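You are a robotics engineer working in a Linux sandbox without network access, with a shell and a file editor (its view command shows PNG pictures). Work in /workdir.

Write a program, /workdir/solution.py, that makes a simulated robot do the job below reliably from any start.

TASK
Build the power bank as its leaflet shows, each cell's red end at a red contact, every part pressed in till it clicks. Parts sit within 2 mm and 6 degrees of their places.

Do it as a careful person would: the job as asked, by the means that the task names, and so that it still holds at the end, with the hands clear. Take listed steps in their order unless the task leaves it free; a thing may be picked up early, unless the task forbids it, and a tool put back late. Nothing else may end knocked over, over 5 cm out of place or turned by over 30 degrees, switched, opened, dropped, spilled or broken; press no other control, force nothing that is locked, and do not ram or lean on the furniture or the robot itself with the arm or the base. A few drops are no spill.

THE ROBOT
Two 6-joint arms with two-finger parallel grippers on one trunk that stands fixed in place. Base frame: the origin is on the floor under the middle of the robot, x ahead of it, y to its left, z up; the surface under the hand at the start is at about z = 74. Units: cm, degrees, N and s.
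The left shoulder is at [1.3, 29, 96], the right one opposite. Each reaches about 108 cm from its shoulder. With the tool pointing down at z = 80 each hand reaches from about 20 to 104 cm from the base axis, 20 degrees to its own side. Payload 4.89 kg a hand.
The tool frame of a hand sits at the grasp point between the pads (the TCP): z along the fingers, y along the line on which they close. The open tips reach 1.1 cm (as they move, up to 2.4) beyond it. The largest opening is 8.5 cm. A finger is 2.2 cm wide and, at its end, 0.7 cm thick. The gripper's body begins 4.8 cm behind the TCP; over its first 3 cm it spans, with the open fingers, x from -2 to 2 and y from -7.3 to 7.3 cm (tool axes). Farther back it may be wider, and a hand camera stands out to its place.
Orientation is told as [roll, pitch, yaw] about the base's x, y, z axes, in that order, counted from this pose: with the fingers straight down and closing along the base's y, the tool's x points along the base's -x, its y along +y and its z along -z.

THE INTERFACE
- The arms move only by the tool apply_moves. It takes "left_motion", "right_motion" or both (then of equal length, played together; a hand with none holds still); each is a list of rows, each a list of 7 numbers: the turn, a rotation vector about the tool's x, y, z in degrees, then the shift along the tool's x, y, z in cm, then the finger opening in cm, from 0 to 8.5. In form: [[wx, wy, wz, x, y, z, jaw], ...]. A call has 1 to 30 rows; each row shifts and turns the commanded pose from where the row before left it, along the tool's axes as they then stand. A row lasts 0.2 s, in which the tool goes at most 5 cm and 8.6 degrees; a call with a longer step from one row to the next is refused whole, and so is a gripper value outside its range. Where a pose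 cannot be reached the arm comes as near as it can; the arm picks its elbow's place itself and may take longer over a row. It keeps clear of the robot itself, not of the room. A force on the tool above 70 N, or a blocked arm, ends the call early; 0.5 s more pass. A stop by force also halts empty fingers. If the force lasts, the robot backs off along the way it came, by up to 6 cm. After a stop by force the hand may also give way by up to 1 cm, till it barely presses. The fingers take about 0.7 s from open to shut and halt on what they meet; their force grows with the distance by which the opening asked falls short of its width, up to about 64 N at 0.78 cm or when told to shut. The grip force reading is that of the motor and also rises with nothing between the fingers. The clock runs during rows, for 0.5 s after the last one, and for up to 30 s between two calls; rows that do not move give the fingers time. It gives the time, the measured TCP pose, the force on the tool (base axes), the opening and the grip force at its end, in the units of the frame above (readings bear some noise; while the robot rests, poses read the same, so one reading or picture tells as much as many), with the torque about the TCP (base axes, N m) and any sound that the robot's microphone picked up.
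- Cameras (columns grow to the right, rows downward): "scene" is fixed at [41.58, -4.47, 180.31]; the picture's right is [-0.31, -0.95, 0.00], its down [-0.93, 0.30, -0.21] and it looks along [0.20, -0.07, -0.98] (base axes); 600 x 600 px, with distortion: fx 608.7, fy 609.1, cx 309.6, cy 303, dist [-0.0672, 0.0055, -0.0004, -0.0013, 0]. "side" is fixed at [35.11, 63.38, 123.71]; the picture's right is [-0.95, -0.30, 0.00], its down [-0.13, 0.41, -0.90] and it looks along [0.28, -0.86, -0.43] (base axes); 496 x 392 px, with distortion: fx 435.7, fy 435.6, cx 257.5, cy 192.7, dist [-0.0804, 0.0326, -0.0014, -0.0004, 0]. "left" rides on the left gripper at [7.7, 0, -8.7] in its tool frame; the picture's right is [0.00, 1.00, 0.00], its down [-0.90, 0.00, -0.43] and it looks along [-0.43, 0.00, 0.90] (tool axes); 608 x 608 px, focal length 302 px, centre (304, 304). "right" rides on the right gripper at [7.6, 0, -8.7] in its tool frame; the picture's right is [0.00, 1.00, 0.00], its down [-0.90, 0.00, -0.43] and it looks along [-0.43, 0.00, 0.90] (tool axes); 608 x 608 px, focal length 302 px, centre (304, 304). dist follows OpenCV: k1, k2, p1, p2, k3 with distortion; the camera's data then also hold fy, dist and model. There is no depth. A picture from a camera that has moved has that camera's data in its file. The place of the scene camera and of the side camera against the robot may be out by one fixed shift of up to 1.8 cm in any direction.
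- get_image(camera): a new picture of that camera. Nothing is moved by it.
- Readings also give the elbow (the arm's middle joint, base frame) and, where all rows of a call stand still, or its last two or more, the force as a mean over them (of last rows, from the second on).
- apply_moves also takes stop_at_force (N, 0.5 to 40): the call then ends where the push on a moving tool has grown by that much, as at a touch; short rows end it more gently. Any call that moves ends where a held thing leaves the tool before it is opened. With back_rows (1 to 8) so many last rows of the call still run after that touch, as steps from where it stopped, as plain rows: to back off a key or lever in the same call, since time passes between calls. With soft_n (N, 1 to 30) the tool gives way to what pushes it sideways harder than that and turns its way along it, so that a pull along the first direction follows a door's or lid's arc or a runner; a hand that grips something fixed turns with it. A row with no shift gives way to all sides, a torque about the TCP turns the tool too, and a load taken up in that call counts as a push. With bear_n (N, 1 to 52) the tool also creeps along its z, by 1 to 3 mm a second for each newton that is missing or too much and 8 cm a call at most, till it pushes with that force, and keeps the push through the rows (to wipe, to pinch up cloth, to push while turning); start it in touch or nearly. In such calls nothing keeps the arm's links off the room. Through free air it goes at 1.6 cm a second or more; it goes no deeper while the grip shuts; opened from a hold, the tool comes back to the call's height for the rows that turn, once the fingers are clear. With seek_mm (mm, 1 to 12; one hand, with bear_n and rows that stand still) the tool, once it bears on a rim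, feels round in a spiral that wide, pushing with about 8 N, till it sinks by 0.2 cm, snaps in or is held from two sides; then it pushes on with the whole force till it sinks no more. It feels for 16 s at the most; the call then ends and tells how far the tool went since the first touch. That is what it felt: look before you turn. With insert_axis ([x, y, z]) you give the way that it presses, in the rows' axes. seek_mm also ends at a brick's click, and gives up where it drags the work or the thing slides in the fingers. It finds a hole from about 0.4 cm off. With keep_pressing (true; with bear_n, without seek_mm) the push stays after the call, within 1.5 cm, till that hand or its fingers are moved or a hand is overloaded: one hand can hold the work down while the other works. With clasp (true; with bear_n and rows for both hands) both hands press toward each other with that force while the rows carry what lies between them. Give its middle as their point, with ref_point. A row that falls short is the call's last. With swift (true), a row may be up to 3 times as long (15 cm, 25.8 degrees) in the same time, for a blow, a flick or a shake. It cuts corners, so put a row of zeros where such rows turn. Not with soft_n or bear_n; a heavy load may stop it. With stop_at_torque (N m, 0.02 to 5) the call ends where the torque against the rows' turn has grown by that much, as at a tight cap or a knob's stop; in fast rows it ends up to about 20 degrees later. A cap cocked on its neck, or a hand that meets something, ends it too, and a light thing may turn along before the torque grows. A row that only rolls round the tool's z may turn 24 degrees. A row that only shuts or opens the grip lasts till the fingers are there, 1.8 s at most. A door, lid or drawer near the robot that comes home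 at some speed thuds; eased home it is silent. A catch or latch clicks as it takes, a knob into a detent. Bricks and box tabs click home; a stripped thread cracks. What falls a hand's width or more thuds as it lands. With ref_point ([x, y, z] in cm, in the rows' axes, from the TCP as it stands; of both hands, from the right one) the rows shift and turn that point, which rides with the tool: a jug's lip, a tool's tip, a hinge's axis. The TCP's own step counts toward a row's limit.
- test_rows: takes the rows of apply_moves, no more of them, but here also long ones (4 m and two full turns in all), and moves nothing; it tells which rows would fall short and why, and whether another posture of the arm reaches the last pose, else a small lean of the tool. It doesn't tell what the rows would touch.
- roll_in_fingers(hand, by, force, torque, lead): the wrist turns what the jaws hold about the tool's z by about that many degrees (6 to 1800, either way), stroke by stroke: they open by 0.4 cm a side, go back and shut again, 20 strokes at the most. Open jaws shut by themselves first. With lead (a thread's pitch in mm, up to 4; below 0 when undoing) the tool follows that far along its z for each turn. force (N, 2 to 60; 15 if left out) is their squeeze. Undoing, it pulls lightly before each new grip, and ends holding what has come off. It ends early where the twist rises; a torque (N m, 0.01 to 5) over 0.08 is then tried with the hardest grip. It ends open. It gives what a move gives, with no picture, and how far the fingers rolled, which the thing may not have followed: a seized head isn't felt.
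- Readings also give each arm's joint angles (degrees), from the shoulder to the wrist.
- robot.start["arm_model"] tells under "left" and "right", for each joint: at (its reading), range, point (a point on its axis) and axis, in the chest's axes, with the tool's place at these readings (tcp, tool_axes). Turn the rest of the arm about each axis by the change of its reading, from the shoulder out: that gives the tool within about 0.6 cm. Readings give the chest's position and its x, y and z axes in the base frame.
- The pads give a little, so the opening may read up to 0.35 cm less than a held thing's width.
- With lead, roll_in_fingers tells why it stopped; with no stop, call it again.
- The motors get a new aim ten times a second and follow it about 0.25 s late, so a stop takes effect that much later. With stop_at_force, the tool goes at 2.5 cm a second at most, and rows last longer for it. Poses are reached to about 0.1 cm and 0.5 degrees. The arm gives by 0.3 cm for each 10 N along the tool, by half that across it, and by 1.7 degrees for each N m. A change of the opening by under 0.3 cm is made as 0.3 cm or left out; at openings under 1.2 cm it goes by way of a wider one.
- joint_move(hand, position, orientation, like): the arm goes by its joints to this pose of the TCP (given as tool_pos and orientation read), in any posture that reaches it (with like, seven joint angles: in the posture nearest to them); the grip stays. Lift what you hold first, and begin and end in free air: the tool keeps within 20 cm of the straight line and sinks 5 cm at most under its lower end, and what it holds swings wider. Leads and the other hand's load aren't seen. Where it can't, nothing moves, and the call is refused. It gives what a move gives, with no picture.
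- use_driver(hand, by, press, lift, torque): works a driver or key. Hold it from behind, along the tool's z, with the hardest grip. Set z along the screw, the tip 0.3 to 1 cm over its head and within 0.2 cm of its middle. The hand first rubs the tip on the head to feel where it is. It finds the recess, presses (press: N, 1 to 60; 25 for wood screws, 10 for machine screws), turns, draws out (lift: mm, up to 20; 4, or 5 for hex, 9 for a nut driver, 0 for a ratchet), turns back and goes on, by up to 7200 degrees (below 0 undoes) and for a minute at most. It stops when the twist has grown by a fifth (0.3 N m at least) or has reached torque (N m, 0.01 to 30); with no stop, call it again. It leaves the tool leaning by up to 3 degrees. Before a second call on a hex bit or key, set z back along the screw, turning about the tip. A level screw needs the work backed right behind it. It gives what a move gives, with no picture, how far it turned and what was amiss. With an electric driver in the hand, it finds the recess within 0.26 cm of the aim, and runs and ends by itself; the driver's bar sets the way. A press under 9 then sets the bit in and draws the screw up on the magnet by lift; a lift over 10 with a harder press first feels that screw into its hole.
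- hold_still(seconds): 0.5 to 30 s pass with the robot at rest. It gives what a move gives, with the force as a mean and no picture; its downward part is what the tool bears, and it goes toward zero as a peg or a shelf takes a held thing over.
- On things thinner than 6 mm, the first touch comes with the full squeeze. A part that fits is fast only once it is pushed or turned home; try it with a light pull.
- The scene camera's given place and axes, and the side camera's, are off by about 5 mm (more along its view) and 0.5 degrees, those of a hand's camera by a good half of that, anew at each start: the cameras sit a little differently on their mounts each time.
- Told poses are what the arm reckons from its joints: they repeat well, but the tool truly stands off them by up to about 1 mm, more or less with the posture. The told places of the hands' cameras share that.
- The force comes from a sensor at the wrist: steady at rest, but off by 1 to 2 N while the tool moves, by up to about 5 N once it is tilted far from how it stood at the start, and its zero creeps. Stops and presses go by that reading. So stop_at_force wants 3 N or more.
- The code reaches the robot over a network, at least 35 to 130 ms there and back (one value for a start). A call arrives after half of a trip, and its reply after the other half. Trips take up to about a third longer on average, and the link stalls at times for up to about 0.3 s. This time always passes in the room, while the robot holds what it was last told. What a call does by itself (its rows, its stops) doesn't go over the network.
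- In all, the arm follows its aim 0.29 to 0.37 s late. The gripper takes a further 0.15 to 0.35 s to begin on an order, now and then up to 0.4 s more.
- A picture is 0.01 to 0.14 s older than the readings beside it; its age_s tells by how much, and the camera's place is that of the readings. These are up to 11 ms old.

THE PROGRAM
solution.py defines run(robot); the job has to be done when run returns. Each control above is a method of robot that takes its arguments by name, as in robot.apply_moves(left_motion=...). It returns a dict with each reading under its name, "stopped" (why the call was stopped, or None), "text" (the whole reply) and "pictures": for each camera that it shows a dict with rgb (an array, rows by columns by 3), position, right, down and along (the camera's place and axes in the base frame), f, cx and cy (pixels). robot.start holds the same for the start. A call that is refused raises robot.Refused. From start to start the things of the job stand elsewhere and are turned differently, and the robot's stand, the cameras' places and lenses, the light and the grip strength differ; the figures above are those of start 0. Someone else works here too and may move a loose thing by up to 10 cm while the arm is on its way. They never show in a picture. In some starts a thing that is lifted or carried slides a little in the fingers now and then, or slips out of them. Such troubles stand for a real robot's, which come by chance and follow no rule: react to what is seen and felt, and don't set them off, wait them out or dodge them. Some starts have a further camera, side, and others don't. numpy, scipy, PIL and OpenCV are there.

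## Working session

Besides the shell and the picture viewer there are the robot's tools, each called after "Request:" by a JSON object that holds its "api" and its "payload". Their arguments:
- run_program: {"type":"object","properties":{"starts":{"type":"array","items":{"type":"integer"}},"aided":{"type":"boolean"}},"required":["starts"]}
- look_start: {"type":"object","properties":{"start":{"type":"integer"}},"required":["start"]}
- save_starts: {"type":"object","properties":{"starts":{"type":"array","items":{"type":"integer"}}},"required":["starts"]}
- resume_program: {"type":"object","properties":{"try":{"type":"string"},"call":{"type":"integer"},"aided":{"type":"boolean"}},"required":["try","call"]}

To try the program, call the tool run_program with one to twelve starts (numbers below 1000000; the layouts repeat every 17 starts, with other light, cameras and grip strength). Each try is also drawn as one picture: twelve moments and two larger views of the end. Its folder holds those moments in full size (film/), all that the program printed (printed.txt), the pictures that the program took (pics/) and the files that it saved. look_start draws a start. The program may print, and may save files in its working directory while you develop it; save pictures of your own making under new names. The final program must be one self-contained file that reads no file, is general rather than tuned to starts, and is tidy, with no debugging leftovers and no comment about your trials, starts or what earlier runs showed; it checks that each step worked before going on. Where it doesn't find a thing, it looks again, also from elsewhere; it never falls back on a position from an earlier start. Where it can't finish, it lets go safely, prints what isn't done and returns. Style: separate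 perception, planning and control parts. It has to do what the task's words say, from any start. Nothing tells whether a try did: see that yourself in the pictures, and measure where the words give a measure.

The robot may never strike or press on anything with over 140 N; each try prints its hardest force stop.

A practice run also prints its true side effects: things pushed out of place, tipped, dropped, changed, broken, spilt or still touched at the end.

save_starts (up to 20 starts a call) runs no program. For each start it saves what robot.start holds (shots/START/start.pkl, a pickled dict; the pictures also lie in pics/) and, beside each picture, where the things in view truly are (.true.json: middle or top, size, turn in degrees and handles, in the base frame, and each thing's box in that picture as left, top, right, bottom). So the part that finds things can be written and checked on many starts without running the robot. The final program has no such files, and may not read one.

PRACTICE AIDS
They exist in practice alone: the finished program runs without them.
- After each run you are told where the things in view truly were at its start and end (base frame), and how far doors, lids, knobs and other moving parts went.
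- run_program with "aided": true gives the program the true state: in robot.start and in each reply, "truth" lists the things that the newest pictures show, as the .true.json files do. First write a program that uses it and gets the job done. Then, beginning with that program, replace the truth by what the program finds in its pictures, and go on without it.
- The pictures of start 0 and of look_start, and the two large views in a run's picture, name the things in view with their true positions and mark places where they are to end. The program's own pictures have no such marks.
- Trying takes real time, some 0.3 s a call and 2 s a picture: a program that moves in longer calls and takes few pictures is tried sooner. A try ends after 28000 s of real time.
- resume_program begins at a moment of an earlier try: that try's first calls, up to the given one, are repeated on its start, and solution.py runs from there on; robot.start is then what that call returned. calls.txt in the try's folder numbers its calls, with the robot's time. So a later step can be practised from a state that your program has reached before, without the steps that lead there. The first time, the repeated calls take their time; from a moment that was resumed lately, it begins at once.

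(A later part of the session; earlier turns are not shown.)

```bash
cd /workdir && sed -n 300,560p dev/p2_perception.py
```

```text
def at_rest(part, pose, table):
    """A measured pose without the errors that the part's roundness and its way of lying rule out."""
    if part is CELL:
        pose = frame(*pose[:3, 3], yaw_of(pose), pitch_of(pose))
    if part is PANE and tilt_of(pose) > 90:
        pose = pose @ frame(z=PANE.top, roll=180)
    if part is BUTTON:
        pose = button_at_rest(pose, table)
    if tilt_of(pose) > 4:
        return pose
    height = pose[2, 3] - table
    rest = min(part.rests, key=lambda rest: abs(rest - height))
    near = -0.1 < height - rest < 0.3 if part is CELL else abs(height - rest) < 0.2 + 0.04 * part.half[0]
    return raised(levelled(pose), max(0.5 * (rest - height) * near, -part.bottom - height))


def fit_alone(view, part, rough, spread):
    """Measures a spotted part in the one view; returns its pose and the support."""
    pose = lock_on(view, part, rough, (), 0.7, min(30, 30 / part.half[0]) if len(part.turns) <= 2 else 0)
    pose, (support,) = measure(part, [(view, pose, ())], pose, spread)
    return pose, support


def sight(view, part, room, solids=(), tries=8):
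    """The parts of one kind that a view shows lying level, as (quality, pose), best first."""
    results, lies = [], [frame(z=room.table + rest) for rest in part.rests]
    for score, rough in spot(view, part, lies, lambda at: room.holds(at) & view.sees(at, solids))[:tries]:
        pose, support = fit_alone(view, part, rough, FLAT)
        results.append((score * support, pose))
    return distinct(results, np.add(part.half, 0.7))


def distinct(results, cluster):
    """The best of each cluster of sightings."""
    kept = []
    for quality, pose in sorted(results, key=lambda result: -result[0]):
        if all(np.any(np.abs(carry(inverse(other), pose[:3, 3])[:2]) > cluster) for _, other in kept):
            kept.append((quality, pose))
    return kept


def beside_cap(points, sight):
    """Which points of the button add to its outline along each line of sight: the cap's, and the stem's beside it."""
    crossing = points[:, :2] + (STEM - points[:, 2:]) * sight[:, None, :2] / (sight[:, None, 2:] + 1e-9)
    return (points[:, 2] >= STEM) | (np.linalg.norm(crossing, axis=-1) > BUTTON.half[0])


class Evidence:
    """What one view says for and against a part's colours, apart from where those are known to be anyway."""

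    def __init__(self, view, part, known=(), solids=()):
        self.view, self.part, self.skin, self.solids = view, part, part.skin, solids
        names, self.index = np.unique(part.skin.colours, return_inverse=True)
        self.layers = np.array([2 * view.colour(name) - 1 for name in names], np.float32)
        hidden = [(None, carry(pose, lattice(*box.T))) for pose, box in view.hand_solids]
        for colour, points in [*known, *hidden]:
            hull = cv2.convexHull(np.rint(np.clip(view.project(points), -2000, 2000)).astype(np.int32))
            for name, layer in zip(names, self.layers):
                if colour in (None, name):
                    mask = cv2.dilate(cv2.fillConvexPoly(np.zeros(layer.shape, np.uint8), hull, 1), None) > 0
                    layer[mask] = 0 if colour is None else np.minimum(layer[mask], 0)
        self.layers[:, [0, -1]] = self.layers[:, :, [0, -1]] = 0
        self.blurred = self.layers
        self.telling = [not name.startswith("not ") for name in names]

    def smooth(self, layer, size):
        return cv2.GaussianBlur(layer, (0, 0), size * self.view.focal / self.view.distance)

    def blur(self, size):
        self.blurred = np.array([self.smooth(layer, size) for layer in self.layers])

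    def presence(self, places):
        """How much the picture around these places looks like the part."""
        layer = np.maximum(self.layers[self.index[0]], 0.8 * self.layers[self.telling].max(0) - 0.2)
        seen = self.view.sees(places, self.solids)
        return np.where(seen, self.view.read(self.smooth(layer, 0.5 * self.skin.radius), places), -0.4)

    def judge(self, poses):
        """For each of these poses the area of the part that the picture bears out, and the area that it would show."""
        local = np.float32(inverse(self.view.camera) @ poses)
        spins, places = local[:, :3, :3].transpose(0, 2, 1), local[:, None, :3, 3]
        points = np.float32(self.skin.points) @ spins + places
        sight = -(spins @ places.transpose(0, 2, 1))[..., 0] / np.linalg.norm(places, axis=-1)
        shown = np.maximum(sight @ np.float32(self.skin.normals.T), 0) * (self.skin.colours != "any")
        if self.part is BUTTON:
            shown *= beside_cap(self.skin.points, sight)
        pixels = self.view.focal * points[..., :2] / points[..., 2:] + np.float32(self.view.centre + 0.5)
        pixels = np.clip(pixels, 0, np.float32(self.layers.shape[:0:-1]) - 1).astype(int)
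        return np.sum(shown * self.blurred[self.index, pixels[..., 1], pixels[..., 0]], 1), shown.sum(1)


def unlike(poses, core, count):
    """Of poses in their order of merit the first ones that differ in place or attitude."""
    middles, spins, kept = poses[:, :3, :3] @ core + poses[:, :3, 3], poses[:, :3, :3].reshape(-1, 9), []
    free = np.ones(len(poses), bool)
    while free.any() and len(kept) < count:
        kept.append(np.argmax(free))
        free &= (spins @ spins[kept[-1]] < 2.7) | (np.linalg.norm(middles - middles[kept[-1]], axis=1) > 1.2)
    return kept


def find_any_way(part, clues, middles, floor):
    """The pose of a part that lies in any way with its middle near one of these places, as (quality, pose).

    Many attitudes are tried, and ever fewer of them improved by chance steps that get ever smaller.
    """
    chance, skin = np.random.default_rng(0), part.skin
    poses = np.tile(np.eye(4), (1500, len(middles), 1, 1))
    poses[..., :3, :3] = Rotation.random(len(poses), random_state=0).as_matrix()[:, None]
    poses[..., :3, 3] = middles - poses[..., :3, :3] @ skin.core
    poses = poses.reshape(-1, 4, 4)
    for step, count in zip(np.geomspace(0.2 * skin.radius + 0.1, 0.012, 18), np.geomspace(150, 1, 18)):
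        for clue in clues:
            clue.blur(max(0.5 * step, 0.04))
        moves = np.tile(np.eye(4), (max(1, 2000 // len(poses)), 1, 1, 1)).repeat(len(poses), 1)
        moves = moves.reshape(-1, 4, 4)
        turns = Rotation.from_rotvec(chance.normal(0, 0.6 * step / skin.radius, (len(moves), 3))).as_matrix()
        moves[:, :3, :3] = turns
        moves[:, :3, 3] = skin.core - turns @ skin.core + chance.normal(0, 0.5 * step, (len(moves), 3))
        moves[:len(poses)] = np.eye(4)
        poses = (poses @ moves.reshape(-1, len(poses), 4, 4)).reshape(-1, 4, 4)
        lowest = np.min(poses[:, 2, :3] @ skin.points.T, 1) + poses[:, 2, 3]
        poses[:, 2, 3] += np.maximum(floor - lowest, 0)
        proof, area = np.sum([clue.judge(poses) for clue in clues], 0)
        order = np.argsort(-proof)
        kept = order[unlike(poses[order], skin.core, count)]
        poses = poses[kept]
    return proof[kept[0]] / area[kept[0]], poses[0]


def likely_places(part, clues, near, radius, room, count=4):
    """The places around a point at which all the views look most like the part."""
    ticks = np.arange(-radius, radius, 0.3)
    places = lattice(ticks + near[0], ticks + near[1], room.table + np.arange(0.3, 6.5, 0.4))
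    places = places[room.holds(places)]
    score = np.mean([clue.presence(places) for clue in clues], 0) - np.linalg.norm((places - near)[:, :2], axis=1) / 50
    found = []
    while len(found) < count and score.max() > -0.7:
        found.append(places[np.argmax(score)])
        score[np.linalg.norm((places - found[-1]) * [1, 1, 0.4], axis=1) < part.skin.radius + 0.3] = -1
    return np.array(found)


def find_right_side_up(part, views, lies, allowed):
    """Poses, near one of these lies, that all the views bear out, as (quality, pose)."""
    def likeness(pose):
        return np.mean([np.prod([view.read(view.colour(colour), carry(pose, points)).mean()
                                 for colour, points in part.signature]) for view in views])

    spotted = [(likeness(rough), rough, view) for view in views for _, rough in spot(view, part, lies, allowed)[:300]]
    results = []
    for _, rough, view in sorted(spotted, key=lambda result: -result[0])[:14]:
        pose, _ = fit_alone(view, part, rough, FALLEN * [1, 1, 0.02, 1, 1, 1] if part.is_shell else FLAT)
        pose, support = follow(part, pose, views, FALLEN)
        results.append((np.mean(support) if min(support) > 0.4 else 0, pose))
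    return [(quality, pose) for quality, pose in results if quality > 0.55]


def find_fallen(part, views, near, radius, room, lies, known, solids):
    """Where the views seem to show a part that lies in any way around a point, as (quality, pose)."""
    def allowed(points):
        return room.holds(points) & (np.linalg.norm((points - near)[..., :2], axis=-1) < radius + part.half[0])

    results = [(1 + quality, pose) for quality, pose in find_right_side_up(part, views, lies, allowed)] if lies else []
    if part.skin:
        clues = [Evidence(view, part, known(view), solids) for view in views]
        for place in likely_places(part, clues, near, radius, room, 2 + int(radius / 5)):
            quality, rough = find_any_way(part, clues, [place], room.table - 0.05)
            fits = [follow(part, rough @ frame(yaw=turn), views, FALLEN, lambda view: solids, 0.4)
                    for turn in ((0, 180) if len(part.turns) == 1 else (0,))]
            pose, support = max(fits, key=lambda fit: np.mean(fit[1]))
            results.append((1.5 * quality, pose) if np.median(support) > 0.6 else (quality, rough))
    return [(quality, at_rest(part, pose, room.table)) for quality, pose in results if quality > 0.1]


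def clutter(views, points):
    """The share of these points on the floor that no view shows to be free."""
    return 1 - np.max([view.read(view.colour("floor"), points) for view in views], 0).mean()


class Room:
    """The table, the wall on its right, the leaflets that stand at its far side and where it is bare."""
    XS, YS = np.arange(25, 105, 0.5), np.arange(-85, 50, 0.5)
    LEAFLET_LEAN, LEAFLET_HEIGHT = 0.65, 27

    def __init__(self, table):
        self.table, self.wall = table, -85.0
        self.front = np.full(len(self.YS), self.XS[-1])
        self.bare = np.zeros((len(self.XS), len(self.YS)), bool)

    def plan_of(self, views, colour):
        """A map of one colour over the table, each place from the view that is most nearly above it."""
        places = lattice(self.XS, self.YS, self.table).reshape(len(self.XS), len(self.YS), 3)
        values, nearest = np.full(places.shape[:2], np.nan), np.full(places.shape[:2], np.inf)
        for view in views:
            distance = np.linalg.norm(places - view.camera[:3, 3], axis=-1)
            better = view.sees(places) & (distance < nearest)
            values[better], nearest[better] = view.read(view.colour(colour), places[better]), distance[better]
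        return values

    def chart(self, views):
        self.bare = self.plan_of(views, "bare") > 0.5
        self.find_wall(self.plan_of(views, "shine"))
        self.find_leaflets(self.plan_of(views, "paper") > 0.5)

    def is_bare(self, points):
        return self.bare[np.searchsorted(self.XS[:-1], points[:, 0]), np.searchsorted(self.YS[:-1], points[:, 1])]

    def lay_bare(self, pose, box):
        """Notes that there is only the table under this solid."""
        local = carry(inverse(pose), lattice(self.XS, self.YS, self.table))[:, :2]
        self.bare |= np.all((box[0, :2] < local) & (local < box[1, :2]), axis=1).reshape(self.bare.shape)

    def find_wall(self, shine):
        """The wall is lighter than the table, whose edge runs a little before it."""
        rise = shine[:, :-4] - shine[:, 4:]
        known = np.isfinite(rise)
        share = (rise > 0.1).sum(0) / np.maximum(known.sum(0), 40) * (self.YS[2:-2] < -45)
        if share.max() > 0.6:
            self.wall = self.YS[2:-2][share > 0.9 * share.max()].mean() + 0.25

    def find_leaflets(self, paper):
        """A leaflet stands up, so unlike a pale tray it seems to reach to the far end of the map."""
        paper[self.XS < 70] = False
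        paper[:, self.YS < self.wall + 4] = False
        paper = cv2.morphologyEx(np.uint8(paper), cv2.MORPH_CLOSE, np.ones((3, 3), np.uint8))
        _, labels, stats, _ = cv2.connectedComponentsWithStats(paper)
        far = self.XS[stats[:, cv2.CC_STAT_TOP] + stats[:, cv2.CC_STAT_HEIGHT] - 1] > 96
        sheets = (far & (stats[:, cv2.CC_STAT_AREA] > 100))[labels] & (labels > 0)
        front = np.where(sheets.any(0), self.XS[sheets.argmax(0)], self.XS[-1])
        self.front = maximum_filter1d(minimum_filter1d(front, 31), 25)

    def behind_leaflet(self, points, margin=0.0):
        height = points[..., 2] - self.table
        front = np.interp(points[..., 1], self.YS, self.front)
        return (points[..., 0] + margin > front + self.LEAFLET_LEAN * height) & (height < self.LEAFLET_HEIGHT)

    def by_the_wall(self, pose):
        return pose[1, 3] < self.wall + 22

    def holds(self, points):
        """Whether a loose part can lie at these points."""
        x, y = points[..., 0], points[..., 1]
        return (x > self.XS[0]) & (x < np.interp(y, self.YS, self.front) - 0.5) & (y > self.wall + 1) & (y < 45)


def inventory(views, wanted, room, fixed):
    """Rough poses of the wanted parts, given as {part: how many}, apart from the `fixed` solids.

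    The kinds that are easiest to tell come first and are then left out of the search for the others.
    """
    solids, found = list(fixed), {}
    for part in (COVER, WHITE, GREY, CELL, BOARD, TORCH, BUTTON, DISPLAY, FUSE, PANE):
        if wanted.get(part):
            results = [(quality * (0.75 + 0.25 * ramp(apart(view.camera, pose), 25, 8)), pose) for view in views
                       for quality, pose in sight(view, part, room, solids, 6 + 3 * wanted[part])]
            found[part] = [(quality, pose) for quality, pose in distinct(results, np.add(part.half, 0.7)) if quality > 0.15]
            solids += [(pose, part.box(0.3)) for quality, pose in found[part][:wanted[part]] if quality > 0.3]
    return found
```

```bash
cd /workdir && cat dev/p3_planning.py
```

```text
# ===================================================================== Planning

LOOSE_TOP = 2.5     # no loose part stands higher above the table


def distance_to(solids, points):
    """How near the points come to the solids."""
    nearest = np.inf
    for pose, box in solids:
        local = carry(inverse(pose), points)
        nearest = min(nearest, np.linalg.norm(local - np.clip(local, *box), axis=-1).min())
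    return nearest


@lru_cache(maxsize=256)
def hand_points(opening):
    """Points on the underside of the fingers, the gripper and its camera."""
    boxes = [*hand_blocks(opening), block((-10, -2.4), (-2.5, 2.5), (6.5, 12)), block((-3.8, 3.8), (-3, 3), (7.8, 18)),
             block((-5, 5), (-5, 5), (18, 30))]
    return np.concatenate([lattice(np.linspace(low[0], high[0], 8), np.linspace(low[1], high[1], 4), low[2])
                           for low, high in boxes])


class Relief:
    """How high the known things stand, as a map of the table."""
    CORNER, GRAIN, SIZE = np.array([10, -90]), 0.1, np.array([1000, 1500])

    def __init__(self, solids, table):
        self.heights = np.full(self.SIZE[::-1], table, np.float32)
        for corners in sorted((carry(pose, lattice(*box.T)) for pose, box in solids), key=lambda at: at[:, 2].max()):
            cv2.fillConvexPoly(self.heights, cv2.convexHull(self.cells(corners)), corners[:, 2].max())

    def cells(self, points):
        return np.int32(np.clip(np.rint((points[:, :2] - self.CORNER) / self.GRAIN), 0, self.SIZE - 1))

    def clearance(self, points):
        x, y = self.cells(points).T
        return np.min(points[:, 2] - self.heights[y, x])

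    def leeway(self, hand, opening, width):
        """How far a hand that closes from this opening to this width could still sink."""
        return min(self.clearance(carry(hand, hand_points(round(gap, 1)))) for gap in (opening, width))

    def crowds(self, hand, opening):
        """Whether something stands right beside the open fingers."""
        return self.clearance(carry(hand, hand_points(round(opening + 0.6, 1)) * [1.25, 1, 1])) < -0.25


class Scene:
    """What is built so far and where the other parts are believed to be."""

    def __init__(self):
        self.room = Room(TABLE)
        self.loose = {}             # for each kind of part its likely poses, the surest first
        self.bank = None            # the pose of the bottom shell, once it lies on the building site
        self.done = []
        self.stray = None           # where the part in work is, unless it is at its first place or held for its seat

    def wanted(self):
        parts = [step.part for step in LEAFLET if step not in self.done]
        return Counter(parts if self.bank is not None else [WHITE, *parts])

    def seat(self, step):
        return self.bank @ step.seat

    def height(self):
        return max([WHITE.top] + [step.seat[2, 3] + step.part.top for step in self.done])

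    def layer(self):
        """The topmost shell, its pose in the bank and the steps that are done in it."""
        part, seat, steps = WHITE, np.eye(4), []
        for step in self.done:
            part, seat, steps = (step.part, step.seat, []) if step.part in (GREY, COVER) else (part, seat, [*steps, step])
        return part, seat, steps

    def host(self):
        """The topmost shell as it looks now, and its pose in the bank."""
        part, seat, steps = self.layer()
        cells = np.array([step.seat[:3, 3] - seat[:3, 3] for step in steps if step.part is CELL])
        return replace(filled(part, cells), rests=(seat[2, 3],)), seat

    def bank_solids(self, grow=0.0):
        if self.bank is None:
            return []
        return [(self.bank, replace(WHITE, top=self.height()).box(grow))]

    def built_solids(self):
        """The walls of the topmost shell and what is seated in it."""
        if self.bank is None:
            return []
        host, place = self.host()
        inside = [(self.seat(step), box) for step in self.layer()[2] if step.part is not CELL
                  for box in step.part.body or [step.part.box()]]
        return [(self.bank @ place, wall) for wall in host.walls or [host.box()]] + inside

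    def loose_parts(self, but=None):
        wanted = self.wanted()
        others = wanted - Counter([] if self.stray is None else list(wanted)[:1])
        return [(part, pose) for part, poses in self.loose.items() for pose in poses[:others[part]] if pose is not but]

    def loose_solids(self, but=None):
        return [(pose, part.box()) for part, pose in self.loose_parts(but)]

    def relief(self, but=None):
        built = [(pose, box + [[-0.05, -0.05, 0], [0.05, 0.05, 0.05]]) for pose, box in self.built_solids()]
        return Relief(self.loose_solids(but) + built, self.room.table)

    def colours(self, view):
        """Where the known things show their colours in a view, as (colour, points)."""
        things = self.loose_parts() + [(step.part, self.seat(step)) for step in self.layer()[2]]
        known = [(colour, carry(pose, 1.08 * part.skin.points[part.skin.colours == colour]))
                 for part, pose in things if part.skin for colour in set(part.skin.colours)]
        if self.bank is not None:
            corners = lattice(*WHITE.box(0.15).T)
            faces = [carry(self.bank, corners[side * corners[:, axis] > 0.5]) for axis in range(3) for side in (-1, 1)]
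            known += [("white", face) for face in faces
                      if len(face) and (self.layer()[0] is WHITE or view.sees(face.mean(0)[None], self.built_solids())[0])]
        if self.layer()[0] is GREY:
            known += [("black", carry(self.bank, oblong(0, 0, *GREY.half, (2.4, self.height()))))]
        if self.layer()[0] is COVER:
            known += [("shaded", carry(self.bank, oblong(PORT_X, WINDOW_Y, 1.5, 1.3, self.height())))]
        return known

    def lies(self, part):
        """The heights and tilts at which a fallen part is looked for right side up."""
        table, top = self.room.table, self.height()
        if part in (CELL, FUSE, BUTTON):
            return []
        if part.skin:
            return [frame(z=table + level) for level in np.arange(0.15, top + 0.5, 0.8)]
        tilts = [frame(roll=roll) for roll in range(-56, 57, 14)] + [frame(pitch=pitch) for pitch in (-12, -6, 6, 12)]
        return [frame(z=table + top), *(raised(tilt, table - carry(tilt, lattice(*part.box().T))[:, 2].min()) for tilt in tilts)]

    def find(self, part, views, near, radius):
        """Where the views seem to show the stray part, as (quality, pose), best first; it can't lie inside others."""
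        built = self.built_solids()
        results = [(quality * (0.3 if part.skin and distance_to(built, [part.middle(raised(pose, 0.2))]) == 0 else 1), pose)
                   for quality, pose in find_fallen(part, views, near, radius, self.room, self.lies(part), self.colours, built)]
        return distinct(results, 1.5)

    def bank_under(self, part, pose):
        """A shell that has entered its seat hides the bank but moves with it, and so tells where it is."""
        for step in LEAFLET:
            if step.part is part and part.is_shell and apart(pose, self.bank) < 1 and tilt_of(pose) < 1.5:
                if abs(pose[2, 3] - self.seat(step)[2, 3]) < step.release:
                    self.bank = frame(*pose[:2, 3], self.bank[2, 3], yaw_of(pose))

    def seat_under(self, part, pose):
        """The open step in whose seat a part lies ready to be pressed, or None."""
        steps = [step for step in LEAFLET if step not in self.done and step.part is part and self.bank is not None]
        for step, turn in product(steps, part.turns):
            offset = inverse(self.seat(step)) @ pose @ frame(yaw=turn)
            if (step.seat[2, 3] == steps[0].seat[2, 3] and np.all(np.abs(offset[:3, 3]) < [0.2, 0.35, step.release + 0.1])
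                    and abs(yaw_of(offset)) < 16 / max(1, part.half[0]) and tilt_of(offset) < 11):
                return step
        return None

    def revise(self, part, old, *new):
        """Puts new knowledge of a loose part in place of the old."""
        self.loose[part] = [*new, *(pose for pose in self.loose.get(part, [])
                                    if pose is not old and all(apart(pose, other) > 1.2 for other in new))]

    def clearings(self, part, around, but=None):
        """Bare places for a part near a point, lengthwise across the robot's front, the best first."""
        others = self.loose_solids(but) + self.bank_solids()
        length, width = np.maximum(part.half, 2.5)
        footprint = lattice(np.linspace(-length, length, 13), (-width, 0, width), 0.5)
        surround = lattice(np.linspace(-length - 1.7, length + 1.7, 15), np.linspace(-width - 2.4, width + 2.4, 7), 0.5)

        def merit(site):
            return (3 * min(distance_to(others, carry(site, footprint)), 4.5) - apart(site, frame(*around)) / 4
                    + 20 * self.room.is_bare(carry(site, surround)).mean())

        sites = [frame(around[0] + x, around[1] + y, self.room.table, -90) for x in range(-8, 13) for y in range(-12, 15, 2)]
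        return sorted(sites, key=merit, reverse=True)

    def ways_out(self, part, pose, shifts):
        """Those of the shifts that slide a part along the table past the known things, the most freeing first."""
        others = [(place, box + [[0.3, 0.3, -5], [-0.3, -0.3, 5]]) for place, box in self.loose_solids() + self.bank_solids()]
        points, middle = carry(pose, part.surface[::3]), part.middle(pose)
        least = min(distance_to(others, points), 0.8) - 0.1
        if points[:, 2].min() > self.room.table + 0.6 or distance_to(others, [middle]) == 0:
            return []

        def merit(shift):
            way = np.concatenate([points + share * shift for share in (0.5, 1)] + [ring(2, [0]) + middle + shift])
            return min(distance_to(others, [middle + shift]), 7) + 10 * self.room.is_bare(way).mean() - np.linalg.norm(shift) / 8

        shifts = [shift for shift in shifts if self.room.holds(points + shift).all()
                  and all(distance_to(others, points + share * shift) > least for share in (0.1, 0.3, 0.6, 1))]
        return sorted(shifts, key=merit, reverse=True)


class Reach:
    """What one arm can reach in the room, from the lengths of its links."""
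    SPAN, SIDE_STEP, WRIST, HAND, GIRTH = 80.5, 13.4, 10.0, 24.2, 7.5

    def __init__(self, start, side, room):
        self.shoulder = np.add(start["chest position"], start["arm_model"][side]["point"][0])
        self.inward, self.room = 1 if side == "right" else -1, room
        self.park = frame(74, self.shoulder[1] + 4 * self.inward, room.table + 36)

    def heading(self, hand):
        x, y, _ = carry(hand, (0, 0, self.HAND)) - self.shoulder
        return np.degrees(np.arctan2(y, x) - self.inward * np.arcsin(min(1, self.SIDE_STEP / np.hypot(x, y))))

    def wound(self, hand):
        """The hand's yaw as the wrist comes to it without passing its stop."""
        heading = self.heading(hand)
        return heading + wrapped(yaw_of(hand) - heading)

    def allows(self, hand, points=hand_points(5)):
        """Whether the hand can be at this pose, with the arm and these points of it clear of the room."""
        across = frame(yaw=self.heading(hand))[:3, 1]
        outward = np.cross(across, hand[:3, 2])
        outward /= np.linalg.norm(outward)
        wrist = carry(hand, (0, 0, self.HAND)) - self.WRIST * outward - self.inward * self.SIDE_STEP * across
        points = carry(hand, points)
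        return (np.linalg.norm(wrist - self.shoulder) < self.SPAN and outward @ hand[:3, 0] > np.cos(np.radians(163))
                and min(wrist[1] - self.GIRTH, points[:, 1].min() - 0.3) > self.room.wall
                and wrist[2] - self.GIRTH > self.room.table + LOOSE_TOP + 2
                and not self.room.behind_leaflet(points, 0.5).any())

    def between(self, start, goal, stride=4.5, sweep=8.0):
        """Poses along the straight way, near enough together for one row each."""
        first, last = (np.r_[pose[:3, 3], self.wound(pose), pitch_of(pose), roll_of(pose)] for pose in (start, goal))
        span = last - first
        count = int(max(np.linalg.norm(span[:3]) / stride, np.abs(span[3:]).sum() / sweep)) + 1
        return [frame(*(first + span * k / count)) for k in range(1, count + 1)]

    def route(self, start, goal, level, points):
        """Corners of a way on which these points of the hand and its load stay above a level."""
        ends = [raised(pose, max(0, level - carry(pose, points)[:, 2].min())) for pose in (start, goal)]
        leave, arrive = (frame(0.4 * (58 - pose[0, 3]), 0.4 * (-12 - pose[1, 3]), 2) @ pose for pose in ends)
        righted = [levelled(raised(pose, 2)) for pose in (leave, arrive)]
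        for middle in ([], [leave], [arrive], [leave, arrive], righted):
            corners = [ends[0], *middle, ends[1]]
            poses = [pose for pair in zip(corners, corners[1:]) for pose in self.between(*pair)]
            if all(self.allows(pose, points) for pose in poses[1:-1]):
                break
        return [*corners, goal]


# ---------------------------------------------------------------- grasps for seating

@dataclass(eq=False)
class Grasp:
    pose: np.ndarray            # the part's pose, under the turn in which it will be seated
    hand: np.ndarray            # the hand's pose relative to the part
    opening: float
    cost: float
    grazes: bool                # the fingertips come down to what the part lies on


def holds_on(part):
    """Poses of the hand relative to a part with which it can be seated, as (cost, pose), the plainest first."""
    shifts = (0, -2, 2, -4, 4) if part.is_shell else (0,)
    holds = []
    for flip, shift, pitch in product((0, 180), shifts, (0,) if part is CELL else (0, -12, 12, -24, 24)):
        drop = 1.1 * np.sin(np.radians(abs(pitch)))
        level = max(part.tip_level, min(part.bottom + 0.25, part.tip_level) + drop)
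        if level < part.top - 0.15:
            hand = frame(part.grip_shift + shift, 0, level, flip, pitch) @ frame(z=fingertip(part.width))
            holds.append((flip / 300 + abs(shift) / 2 + abs(pitch) / 5, hand))
    return sorted(holds, key=lambda hold: hold[0])


def plan_grasp(reach, now, part, pose, seat, relief, doubt=lambda hand, opening: 0):
    """The best grasp on a part with which this arm can also bring it to its seat, or None.

    `doubt` gives further costs for a pose of the hand.
    """
    best = None
    for cost, hand in holds_on(part):
        if best and cost > best.cost:
            break
        if not reach.allows(seat @ hand):
            continue
        for turn, margin in product(part.turns, (part.margin, 0.7)):
            turned, opening = pose @ frame(yaw=turn), part.width + margin
            place = turned @ hand
            leeway = relief.leeway(place, opening, part.width)
            if leeway > -0.2 and all(reach.allows(raised(place, lift), hand_points(opening)) for lift in (0, 6)):
                winding = sum(abs(reach.wound(place) - reach.wound(other)) for other in (now, seat @ hand))
                crossing = max(0, reach.inward * place[1, 3] - 12)
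                total = (cost + winding / 500 + 2 * relief.crowds(place, opening) + 5 * max(0, -leeway) + crossing / 4
                         + part.margin - margin + doubt(place, opening))
                if not best or total < best.cost:
                    best = Grasp(turned, hand, opening, total, leeway < 0.1)
    return best


def plan_drag(reach, part, pose):
    """How to hook a part that lies along the wall and draw it out: (opening, first pose, last pose) or None."""
    opening = float(np.clip(2 * part.half[0] - 2, 0, 8))
    facing = levelled(pose) @ frame(yaw=90 if pose[0, 0] < 0 else -90)
    way = next((way for way in range(2, 18) if reach.allows(frame(*pose[:3, 3] + (0, way, 3)))), None)
    for (flip, pitch), shift in product(((0, -27), (0, -32), (180, 45), (180, 52)), (0, -0.35, 0.35)):
        lean = np.radians(abs(pitch))
        behind = part.half[1] + 0.3 + 1.1 * np.cos(lean) + (part.top - part.bottom) * np.tan(lean)
        tips = facing @ frame(behind, shift * opening, part.bottom + 0.25 + 1.1 * np.sin(lean), flip, pitch)
        hook = tips @ frame(z=fingertip(opening))
        if way and reach.allows(hook, hand_points(opening)):
            return opening, hook, frame(y=way + 2.5) @ hook
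    return None


# ---------------------------------------------------------------- righting a fallen part

@dataclass(eq=False)
class Pinch:
    hand: np.ndarray            # the hand's pose in the room
    width: float
    opening: float
    lean: float                 # the hand's pitch when it puts the part down again
    cost: float
    grazes: bool


def closings(part, pose):
    """Attitudes of a hand over a part, each with the angle between its closing line and the part's nearest axis."""
    axes = np.concatenate([(pose @ frame(yaw=turn))[:3, :3].T for turn in part.turns])
    angles = {(round(np.degrees(np.arctan2(-x, y))), round(share * np.clip(np.degrees(np.arcsin(z)), -26, 26)))
              for x, y, z in [*axes, *-axes, *ring(1, [0])[::2]] if abs(z) < 0.9 for share in (0, 1)}
    attitudes = [frame(yaw=yaw, roll=roll) for yaw, roll in sorted(angles)]
    return [(attitude, np.degrees(np.arccos(min(1, np.abs(axes @ attitude[:3, 1]).max())))) for attitude in attitudes]


def bite(points):
    """Where fingers around x = 0 meet these points: (middle, width, level up to which they hold), or None."""
    across = points[np.abs(points[:, 0]) < 1.25, 1]
    if not len(across):
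        return None
    sides = [points[(np.abs(points[:, 0]) < 0.9) & (np.abs(points[:, 1] - y) < 0.03), 2] for y in (across.min(), across.max())]
    if min(map(len, sides)) == 0:
        return None
    return (across.min() + across.max()) / 2, np.ptp(across), min((side.mean() + side.max()) / 2 for side in sides)


def best_lean(part, grip, opening):
    """The hand's pitch at which a held part is best put down to bring it nearer to upright, and the cost.

    A fuse can't stand, so it is laid flat. The button topples unless it stands straight, but it will do on its side.
    """
    leans = np.arange(-25, 66, 5)
    ups = np.c_[-np.sin(np.radians(leans)), 0 * leans, np.cos(np.radians(leans))]
    tilt = np.degrees(np.arccos(np.clip(np.abs(ups @ grip[:3, 0]) if part is FUSE else ups @ grip[:3, 2], -1, 1)))
    fall = (carry(grip, part.surface) @ ups.T).min(0) - (hand_points(round(opening, 1)) @ ups.T).min(0)
    scale = ([0, 6, 15, 75, 90, 105, 125], [0, 0.5, 5, 5, 2, 4, 12]) if part is BUTTON else ([0, 50, 70, 95, 115], [0, 2, 4, 4, 12])
    cost = np.interp(tilt, *scale) + 3 * np.maximum(fall + 0.1, 0) + np.abs(leans) / 60
    return leans[np.argmin(cost)], cost.min()


def pinches(part, pose, relief, doubt):
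    """Ways to take hold of a part however it lies, the best first.

    Only the head of a fuse gives a hold; if need be, a finger comes down on its blades.
    """
    points, found = carry(pose, part.surface[part.skin.colours == "red"] if part is FUSE else part.surface), []
    for (attitude, skew), pitch in product(closings(part, pose), (0, -10, -20, -30, 15, 30)):
        base = frame(*points.mean(0)) @ attitude @ frame(pitch=pitch)
        on_blades = part is FUSE and abs(base[:3, 1] @ pose[:3, 2]) > 0.4
        local = carry(inverse(base), points)
        span = min(np.ptp(local[:, 0]) / 2 + 0.5, 8)
        for share, margin in product(np.linspace(-1, 1, 11), (1.4, 0.8, 0.5, 0.3)):
            middle, width, level = bite(local - [share * span, 0, 0]) or (0, np.inf, 0)
            if width + margin > 8.5:
                continue
            hand = base @ frame(share * span, middle, level + fingertip(width))
            leeway = relief.leeway(hand, width + margin, width)
            depth = min(leeway, 0.6)
            if depth > -0.05:
                hand = raised(hand, -max(depth, 0.15))
                lean, cost = best_lean(part, inverse(hand) @ pose, width)
                cost += (skew / 8 + np.interp(depth, [-0.05, 0.15, 0.6], [6, 1.8, 0]) + share ** 2 + abs(pitch) / 25
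                         + abs(roll_of(attitude)) / 40 + 1 / margin + relief.crowds(hand, width + margin)
                         + 2 * on_blades + doubt(hand, width + margin))
                found.append(Pinch(hand, width, width + margin, lean, cost, on_blades or leeway < depth + 0.1))
    return sorted(found, key=lambda pinch: pinch.cost)


def plan_put_down(reach, part, grip, lean, sites, relief):
    """A pose of the hand, leaning so much, at which it or its load touches the table at one of these sites."""
    load = carry(grip, part.surface)
    points = np.r_[hand_points(4), load]
    for site, yaw in product(sites[:40], reach.inward * np.array([-90, 90] if part.is_shell else [-45, 0, -75, 45, 75])):
        hand = frame(yaw=yaw, pitch=lean)
        x, y, _ = site[:3, 3] - carry(hand, load).mean(0)
        hand = frame(x, y, site[2, 3] - carry(hand, points)[:, 2].min()) @ hand
        if reach.allows(hand) and all(relief.clearance(carry(hand, points) + shift) > -0.1 for shift in ring(0.8, [0])[::8]):
            return hand
    return None


def plan_push(reach, part, pose, shifts, relief):
    """A pose of the shut hand behind a part and its stroke for the first of these shifts that it can make, or None."""
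    points, middle, run_up = carry(pose, part.surface), part.middle(pose), 0.5
    for shift, turn in product(shifts, (-90, 90)):
        ahead = shift / np.linalg.norm(shift)
        x, y, _ = middle + ahead * (np.min((points - middle) @ ahead) - 0.7 - run_up)
        hand = frame(x, y, points[:, 2].min() + fingertip(0), np.degrees(np.arctan2(ahead[1], ahead[0])) + turn)
        stroke = shift + run_up * ahead
        way = [frame(*share * stroke) @ hand for share in np.linspace(0, 1, 9)]
        if all(reach.allows(place) and relief.leeway(place, 0.4, 0) > -0.5 for place in way):
            return hand, stroke
    return None


def by_its_foot(part, pose):
    """The pose of a part that lies about on its side, made quite so, and a pose of the hand that leaves its head free."""
    depth, level, width = part.foot
    heading = np.degrees(np.arctan2(-pose[1, 2], -pose[0, 2]))
    lying = frame(*carry(pose, part.skin.core), heading, -90) @ frame(*-part.skin.core)
    return lying, lying @ frame(-depth, 0, level, 180, -90) @ frame(z=fingertip(width))


def meeting(table, right, left):
    """The pose of a part at which both hands, posed like this relative to it, lean equally to their own sides."""
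    up, across = right[:3, 2] + left[:3, 2], left[:3, 2] - right[:3, 2]
    up, across = up / np.linalg.norm(up), across / np.linalg.norm(across)
    pose = frame(57, 0, table + 9)
    pose[:3, :3] = np.cross(across, up), across, up
    return pose


# ---------------------------------------------------------------- viewpoints

def top_view(reach, part, hand, level):
    """A pose above a grasp from which the camera looks down on the part, the fingertips above this level."""
    above = raised(hand, level + 2.4 - hand[2, 3])
    forward = levelled(hand)[:3, 0]
    options = [(3, 5), (0, 6), (-4, 8)] if part.is_shell else [(7, 0), (4, 2), (0, 4), (-4, 6)]
    poses = [frame(*(ahead * forward + [0, 0, rise])) @ above for ahead, rise in options]
    return next((pose for pose in poses if reach.allows(pose)), raised(above, 3))


def seat_views(part, bank, over, now, thorough):
    """Poses from which the camera sees the seat past a held part, given the pose right over the seat."""
    if part is CELL:
        x, y, _ = carry(inverse(bank), over[:3, 3])
        ahead = 3 * np.sign(over[:3, 0] @ bank[:3, 0]) - x
        shifts = [bank[:3, :2] @ (ahead, side - y) for side in (-6.5, 6.5)]
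    else:
        shifts = [side * levelled(over)[:3, 1] for side in (-7.5, 7.5)]
    sides = sorted((frame(*shift) @ over for shift in shifts), key=lambda pose: apart(pose, now))
    if part is CELL or part.is_shell:
        return sides if thorough or part.is_shell else sides[:1]
    return [*sides, over] if thorough else [over]


def calibration_views(shell):
    """Hand poses turned and tilted about a shell, which reveal how the camera is mounted."""
    stations = [(-4, 5, 0, 0, 0), (4, -5, 0, 18, 0), (3, 3, 45, 0, 20), (-5, 0, 90, -12, 0), (5, 0, 90, 22, 0),
                (0, -3, 135, 0, -20), (-3, -5, 180, 0, 0), (0, 5, 180, 0, 0)]
    return [shell @ frame(x, y, 1, *attitude) @ frame(4, 0, 9) for x, y, *attitude in stations]


def survey_views(side, table, again):
    """Poses from which one hand's camera takes in its half of the table; others each time."""
    y = (-33 if side == "right" else 9) + (0, 4, -2)[again % 3]
    return [frame(x + (0, -4, 3)[again % 3], y, table + 24) for x in (52, 77)]


def search_places(table, now):
    """Places all over the table around which a lost part is looked for, the nearest first."""
    return sorted((frame(x, y, table) for x in (42, 59, 76) for y in (-36, -18, 0, 18)), key=lambda place: apart(place, now))


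def views_around(reach, now, place, height):
    """Three poses, with the TCP this high above a place, from which the camera sees it from different sides."""
    spread = max((height + 9) / 15, 1.35)
    options = [[frame(*place, yaw) @ frame(7.7 - spread * x, spread * y, height) for x, y in ((10, 0), (-1, 8), (-1, -8))]
               for yaw in (yaw_of(now), 0, -90, 90)]
    options = [[pose for pose in poses if reach.allows(pose) and pose[0, 3] > 30] for poses in options]
    return max(options, key=len)
```

```bash
cd /workdir && cat dev/hook.py && cat mk.py && cat dev/i2.py && grep -h "calib" runs/0*/log.txt | tail -70 | cut -c1-150
```

```text
# ---- dev hooks
import pickle as _pk, base64 as _b64
_L=open('log.txt','w',buffering=1);_S={'n':0,'t':0,'truth':None,'quiet':0,'q':[]}
_NM={'white bottom shell':'white bottom','grey middle shell':'grey middle','cell':'lithium','torch module':'torch','control board':'control','fuse':'fuse','display':'charge','top cover':'top cover','window pane':'pane','power button':'button'}
def _f(T): return f'({T[0,3]:.2f},{T[1,3]:.2f},{T[2,3]:.2f}) y{yaw_of(T):.1f} p{pitch_of(T):.1f} r{roll_of(T):.1f}'
def _log(*a): print(f"[{_S['n']}]",*a,file=_L)
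def _true(part,pose,truth):
    c=[t for t in truth or [] if _NM[part.name.split(',')[0]] in t['name']]
    if not c: return ''
    mid=carry(pose,(0,0,(part.top+part.bottom)/2 if 'shell' not in part.name else (0.75 if 'white' in part.name else 1.19)))
    t=min(c,key=lambda t:np.linalg.norm(t['centre']-mid));k=len(part.turns)
    return f"err {np.round(mid-t['centre'],2)} {wrapped((yaw_of(pose)-t['yaw'])*k)/k:.1f} tilt {t['tilt']}"
class _Cap(Exception): pass
class _Skip(Exception): pass
class _R:
    def __init__(s,r): s.r=r;s.start=r.start;s.Refused=r.Refused
    def __getattr__(s,k):
        def f(**a):
            drop=False
            if _S['n']>globals().get('CAP',1150)+_S.get('n0',0): raise _Cap()
            if _S.get('until') and _S['n']>_S['until']: _S['until']=0;raise _Skip()
            if k=='apply_moves' and _S.get('drop') is not None and _S['b'].arm.load and _S['b'].arm.side+'_motion' in a:
                arm=_S['b'].arm;key=arm.side+'_motion';rows=a[key];n=int(_S['drop']);_S['drop']-=len(rows)+2
                if n<len(rows):
                    n=max(n,0);a[key]=[r[:6]+[r[6] if i<n else min(8.5,arm.gap+0.9)] for i,r in enumerate(rows[:n+2])]+[[0]*6+[min(8.5,arm.gap+0.9)]]*(len(rows)<29);drop=True;_S['drop']=None;_S['force']=np.random.default_rng(_S['n']).random()<globals().get('FORCE',0);_log('INJECT',arm.load.name)
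            d=getattr(s.r,k)(**a)
            if drop: d['stopped']='the held thing left the tool (injected)'
            _S['n']+=1;_S['t']=d.get('time',_S['t'])
            if k=='get_image':
                _S['truth']=d.get('truth');_S['pic']=d['pictures'][a['camera']]
                if d.get('heard'): _log('heard',d['heard'])
            else:
                h='left' if 'left_motion' in a else 'right';rows=a.get(h+'_motion',[]);w=d[h+'_gripper_width']
                _log(h[0],len(rows),d[h+'_tool_pos'],d[h+'_orientation'],f"tip {d[h+'_tool_pos'][2]-fingertip(w)-74:.2f} F",d[h+'_force'],'w',w,d[h+'_grip_force'],d.get('heard',''),d['stopped'] or '',*[x for x in d['text'].split('\n') if 'short' in x or 'reach' in x][:1])
            return d
        return f
_look=Arm.look
def _look2(s):
    v=_look(s);pic=_S['pic'];v.truth=_S['truth'];v.n=_S['n']
    _pk.dump(dict(hand=v.hand,side=s.side,white=s.eye.white,corr=s.eye.correction,opening=s.gap+0.25 if s.load else s.opening,png=cv2.imencode('.png',pic['rgb'][...,::-1])[1].tobytes(),cam={k:x for k,x in pic.items() if k!='rgb'},truth=v.truth,load=s.load and s.load.name,grip=s.grip),open(f'v{v.n}.pkl','wb'));return v
Arm.look=_look2
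_measure=measure
def measure(part,sightings,prior,spread,mount_spread=None):
    pose,sup=_measure(part,sightings,prior,spread,mount_spread);v=sightings[-1][0]
    if not _S['quiet']:
        _log('   fit',part.name,[x[0].n for x in sightings],_f(pose),np.round(sup,2),_true(part,pose,v.truth),'inhand '+_f(inverse(v.hand)@pose) if spread is HELD else '')
        if mount_spread is not None: _log('   cal',np.round(untwist(v.eye.correction),3))
    return pose,sup
_sight=sight
def sight(view,part,*a,**k):
    _S['quiet']+=1;r=_sight(view,part,*a,**k);_S['quiet']-=1
    _log('   sight',part.name,view.n,' | '.join(f'{q:.2f} {_f(p)[:-12]}' for q,p in r[:4])) if not _S['q'] else 0;return r
_survey=Builder.survey
def _survey2(b):
    _S['q']=1;_survey(b);_S['q']=0;W=b.scene.wanted();_log('survey wall',b.scene.room.wall,*[p.name[:7]+' '+' '.join(f'({x[0,3]:.0f},{x[1,3]:.0f})' for x in v[:W[p]]) for p,v in b.scene.loose.items()]);_pk.dump(b.scene.room.__dict__,open('room.pkl','wb'))
Builder.survey=_survey2
def _state(b):
    return dict(n=_S['n'],room=dict(b.scene.room.__dict__,bare=np.packbits(b.scene.room.bare)),loose={p.name:v for p,v in b.scene.loose.items()},bank=b.scene.bank,done=[LEAFLET.index(x) for x in b.scene.done],arm=b.arm.side,
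                arms=[(a.eye.white,a.eye.correction,a.aim,a.jaw,a.reach.shoulder) for a in b.arms])
_persist=Builder.persist
def _persist2(b,action,*a):
    _S['b']=b;k=LEAFLET.index(b.step) if action.__name__=='fit' else action.__name__
    if isinstance(k,int):
        _pk.dump(_state(b),open(f'state{k}.pkl','wb'))
        if k>=STOP: raise Setback('dev stop')
    _S['k']=k;_S['left']=_S.get('inject',lambda k:0)(k)
    _log('=====',k,b.step.part.name if isinstance(k,int) else '',f"t={_S['t']}")
    if not globals().get('SKIP') or not isinstance(k,int): return _persist(b,action,*a)
    _S['until']=_S['n']+SKIP
    try: _persist(b,action,*a);_S['until']=0
    except (_Skip,Setback) as e:
        _S['until']=0;_S['drop']=None;print('FAILED',k,b.step.part.name,e)
        if b.step.part.is_shell and k<10: raise Setback('dev')
        for arm in b.arms: arm.aim=arm.pose
        b.recover()
        if b.arm.load: b.lay_aside(0)
        if b.step.part.is_shell: raise Setback('dev')
        if b.step not in b.scene.done: b.scene.done.append(b.step)
        b.scene.stray=None
Builder.persist=_persist2
_S['inject']=globals().get('INJECT',lambda k:0)
_take=Builder.take
def _take2(b,part,seat):
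    _S['b']=b;_S['drop']=None;_take(b,part,seat)
    if _S.get('left') and b.arm.load:
        _S['left']-=1;_S['drop']=np.random.default_rng(int(abs(b.arm.pose[0,3])*1e4)).uniform(-4,24)
Builder.take=_take2
_setin=Builder.set_in
def _setin2(b,*a): _S['drop']=None;_setin(b,*a)
Builder.set_in=_setin2
_find=Scene.find
def _find2(sc,part,views,near,radius):
    import time;t=time.time();_S['quiet']+=1;r=_find(sc,part,views,near,radius);_S['quiet']-=1
    tr=[x for v in views for x in v.truth or []]
    _pk.dump(dict(state=_state(_S['b']),stray=sc.stray,part=part.name,views=[v.n for v in views],near=near,radius=radius,res=r),open(f'find{views[-1].n}.pkl','wb'))
    _log('   FIND',part.name,[v.n for v in views],f'{time.time()-t:.0f}s',' | '.join(f'{q:.2f} {np.round(part.middle(p),1)} t{tilt_of(p):.0f} {_true(part,p,tr)}' for q,p in r[:3]));return r
Scene.find=_find2
_seize=Arm.seize
def _seize2(s,part,pose,hand,width,grazes,doubt=0.4):
    _log('   SEIZE',part.name,_f(hand),f'w{width:.2f} grazes {grazes} doubt {doubt}');return _seize(s,part,pose,hand,width,grazes,doubt)
Arm.seize=_seize2
_aside=Builder.lay_aside
def _aside2(b,lean): _log('   ASIDE lean',lean);_aside(b,lean)
Builder.lay_aside=_aside2
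_slide=Builder.push
def _slide2(b,part,pose,relief,shifts,rise):
    n=_S['n'];r=_slide(b,part,pose,relief,shifts,rise);_log('   SLIDE',len(shifts),r,np.round((b.scene.stray-pose)[:2,3],1) if r else '');return r
Builder.push=_slide2
_retrieve=Builder.retrieve
def _retrieve2(b,part,seat):
    if _S.get('force') and not b.tried: b.tried=[frame(),frame()]
    _S['force']=0;return _retrieve(b,part,seat)
Builder.retrieve=_retrieve2
def print(*a,**k):
    import builtins
    if 'file' in k: return builtins.print(*a,**k)
    _log('PRINT',*a)
    if not str(a[0]).startswith('Setback'): builtins.print(f"[{_S['n']}]",*[str(x)[:100] for x in a])
if STATE:
    _st=_pk.loads(_b64.b64decode(STATE));_init=Builder.__init__
    def _init2(b,robot):
        robot.start.setdefault('arm_model',{s:{'point':[x[4]-robot.start['chest position']]} for s,x in zip(('right','left'),_st['arms'])})
        _init(b,robot);_S['n']=_S['n0']=_st['n'];r=b.scene.room;sh=r.bare.shape;r.__dict__.update(_st['room']);r.bare=np.unpackbits(r.bare)[:sh[0]*sh[1]].reshape(sh)>0
        P={s.part.name:s.part for s in LEAFLET};b.scene.loose={P[n]:v for n,v in _st['loose'].items() if n in P};b.scene.bank=_st['bank'];b.scene.done=LEAFLET[:_st['done']] if isinstance(_st['done'],int) else [LEAFLET[k] for k in _st['done']];_S['b']=b;b.surveys=1
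        for a,x in zip(b.arms,_st['arms']):
            a.eye.white,a.eye.correction,a.aim,a.jaw=x[:4]
            if a.side==_st['arm']: b.arm=a
    def _build(b):
        if 'EXP' in globals(): return EXP(b)
        while len(b.scene.done)<len(LEAFLET): b.begin(next(s for s in LEAFLET if s not in b.scene.done));b.persist(b.fit)
    Builder.__init__=_init2;Builder.build=_build
_run=run
def run(robot):
    try: _run(_R(robot))
    except _Cap: print('dev cap')
"""mk.py final | mk.py dev [stop] [state.pkl] [extra.py]"""
import sys,base64,pickle
s=''.join(open(f'/workdir/dev/{n}.py').read() for n in ('p1_model','p2_perception','p3_planning','p4_control'))
a=sys.argv[1:]
if a[0]=='dev':
    st=[x for x in a if x.endswith('.pkl')]
    s+=f"\nSTOP={a[1] if len(a)>1 else 99}\nSTATE={base64.b64encode(open(st[0],'rb').read()) if st else None!r}\n"
    for x in a:
        if x.endswith('.py'): s+=open(x).read()
    s+=open('/workdir/dev/hook.py').read()
    if st: print('resume call',pickle.load(open(st[0],'rb'))['n'])
compile(s,'s','exec');open('/workdir/solution.py','w').write(s)

CAP=2300
FORCE=0.2
SKIP=330
def INJECT(k):
    if not isinstance(k,int): return 0
    r=np.random.default_rng(int(abs(_S['b'].scene.bank[0,3])*1e5)+k).random()
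    return 0 if LEAFLET[k].part is CELL else int(r<0.5) if k<6 else 1+int(r<0.35)
[45] ===== calibrate  t=69.6
[26] ===== calibrate  t=37.6
[44] ===== calibrate  t=61.6
[27] ===== calibrate  t=40.8
[45] ===== calibrate  t=66.8
[26] ===== calibrate  t=41.9
[44] ===== calibrate  t=68.0
[39] ===== calibrate  t=62.5
[57] ===== calibrate  t=83.2
[49] ===== calibrate  t=81.4
[67] ===== calibrate  t=103.0
[25] ===== calibrate  t=38.5
[43] ===== calibrate  t=59.8
[26] ===== calibrate  t=37.9
[44] ===== calibrate  t=61.9
[27] ===== calibrate  t=43.6
[45] ===== calibrate  t=70.1
[26] ===== calibrate  t=40.5
[44] ===== calibrate  t=61.4
[25] ===== calibrate  t=38.3
[43] ===== calibrate  t=59.7
[25] ===== calibrate  t=40.5
[43] ===== calibrate  t=66.5
[25] ===== calibrate  t=41.9
[43] ===== calibrate  t=64.3
[28] ===== calibrate  t=49.9
[46] ===== calibrate  t=72.9
[29] ===== calibrate  t=44.5
[47] ===== calibrate  t=66.2
[26] ===== calibrate  t=38.8
[44] ===== calibrate  t=59.8
[26] ===== calibrate  t=40.6
[44] ===== calibrate  t=65.8
[26] ===== calibrate  t=38.1
[44] ===== calibrate  t=59.0
[26] ===== calibrate  t=43.6
[44] ===== calibrate  t=65.6
[26] ===== calibrate  t=38.4
[44] ===== calibrate  t=59.1
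[26] ===== calibrate  t=37.0
[44] ===== calibrate  t=57.9
[43] ===== calibrate  t=72.7
[61] ===== calibrate  t=93.6
[25] ===== calibrate  t=37.9
[43] ===== calibrate  t=58.7
[28] ===== calibrate  t=42.3
[46] ===== calibrate  t=68.2
[38] ===== calibrate  t=60.5
[56] ===== calibrate  t=81.7
[27] ===== calibrate  t=40.2
[45] ===== calibrate  t=65.2
[25] ===== calibrate  t=37.3
[43] ===== calibrate  t=57.9
[26] ===== calibrate  t=44.2
[44] ===== calibrate  t=65.2
[25] ===== calibrate  t=39.7
[43] ===== calibrate  t=65.4
[26] ===== calibrate  t=40.6
[44] ===== calibrate  t=62.1
[39] ===== calibrate  t=68.3
[57] ===== calibrate  t=90.4
[26] ===== calibrate  t=39.3
[44] ===== calibrate  t=60.5
[22] ===== calibrate  t=36.5
[25] ===== calibrate  t=38.9
[43] ===== calibrate  t=60.7
[26] ===== calibrate  t=44.4
[44] ===== calibrate  t=66.5
[25] ===== calibrate  t=38.4
[43] ===== calibrate  t=60.0
```

```bash
cd /workdir && python3 tmp/ev2.py 033_start39 | cut -c1-1500
```

```text
== 033_start39
 calibrate  [22--1]: 40:"views of bottom shell disagree" 63:"views of bottom shell disagree" 86:"views of bottom shell disagree" 109:"views of bottom shell disagree" 132:"views of bottom shell disagree" 155:"views of bottom shell disagree" 178:"views of bottom shell disagree" 201:"views of bottom shell disagree" 224:"views of bottom shell disagree" 247:"views of bottom shell disagree" 270:"views of bottom shell disagree" 293:"views of bottom shell disagree" 298:"Giving up: too many setbacks" 299:"Not fitted: cell, cell, cell, cell, torch module, gr" 
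```

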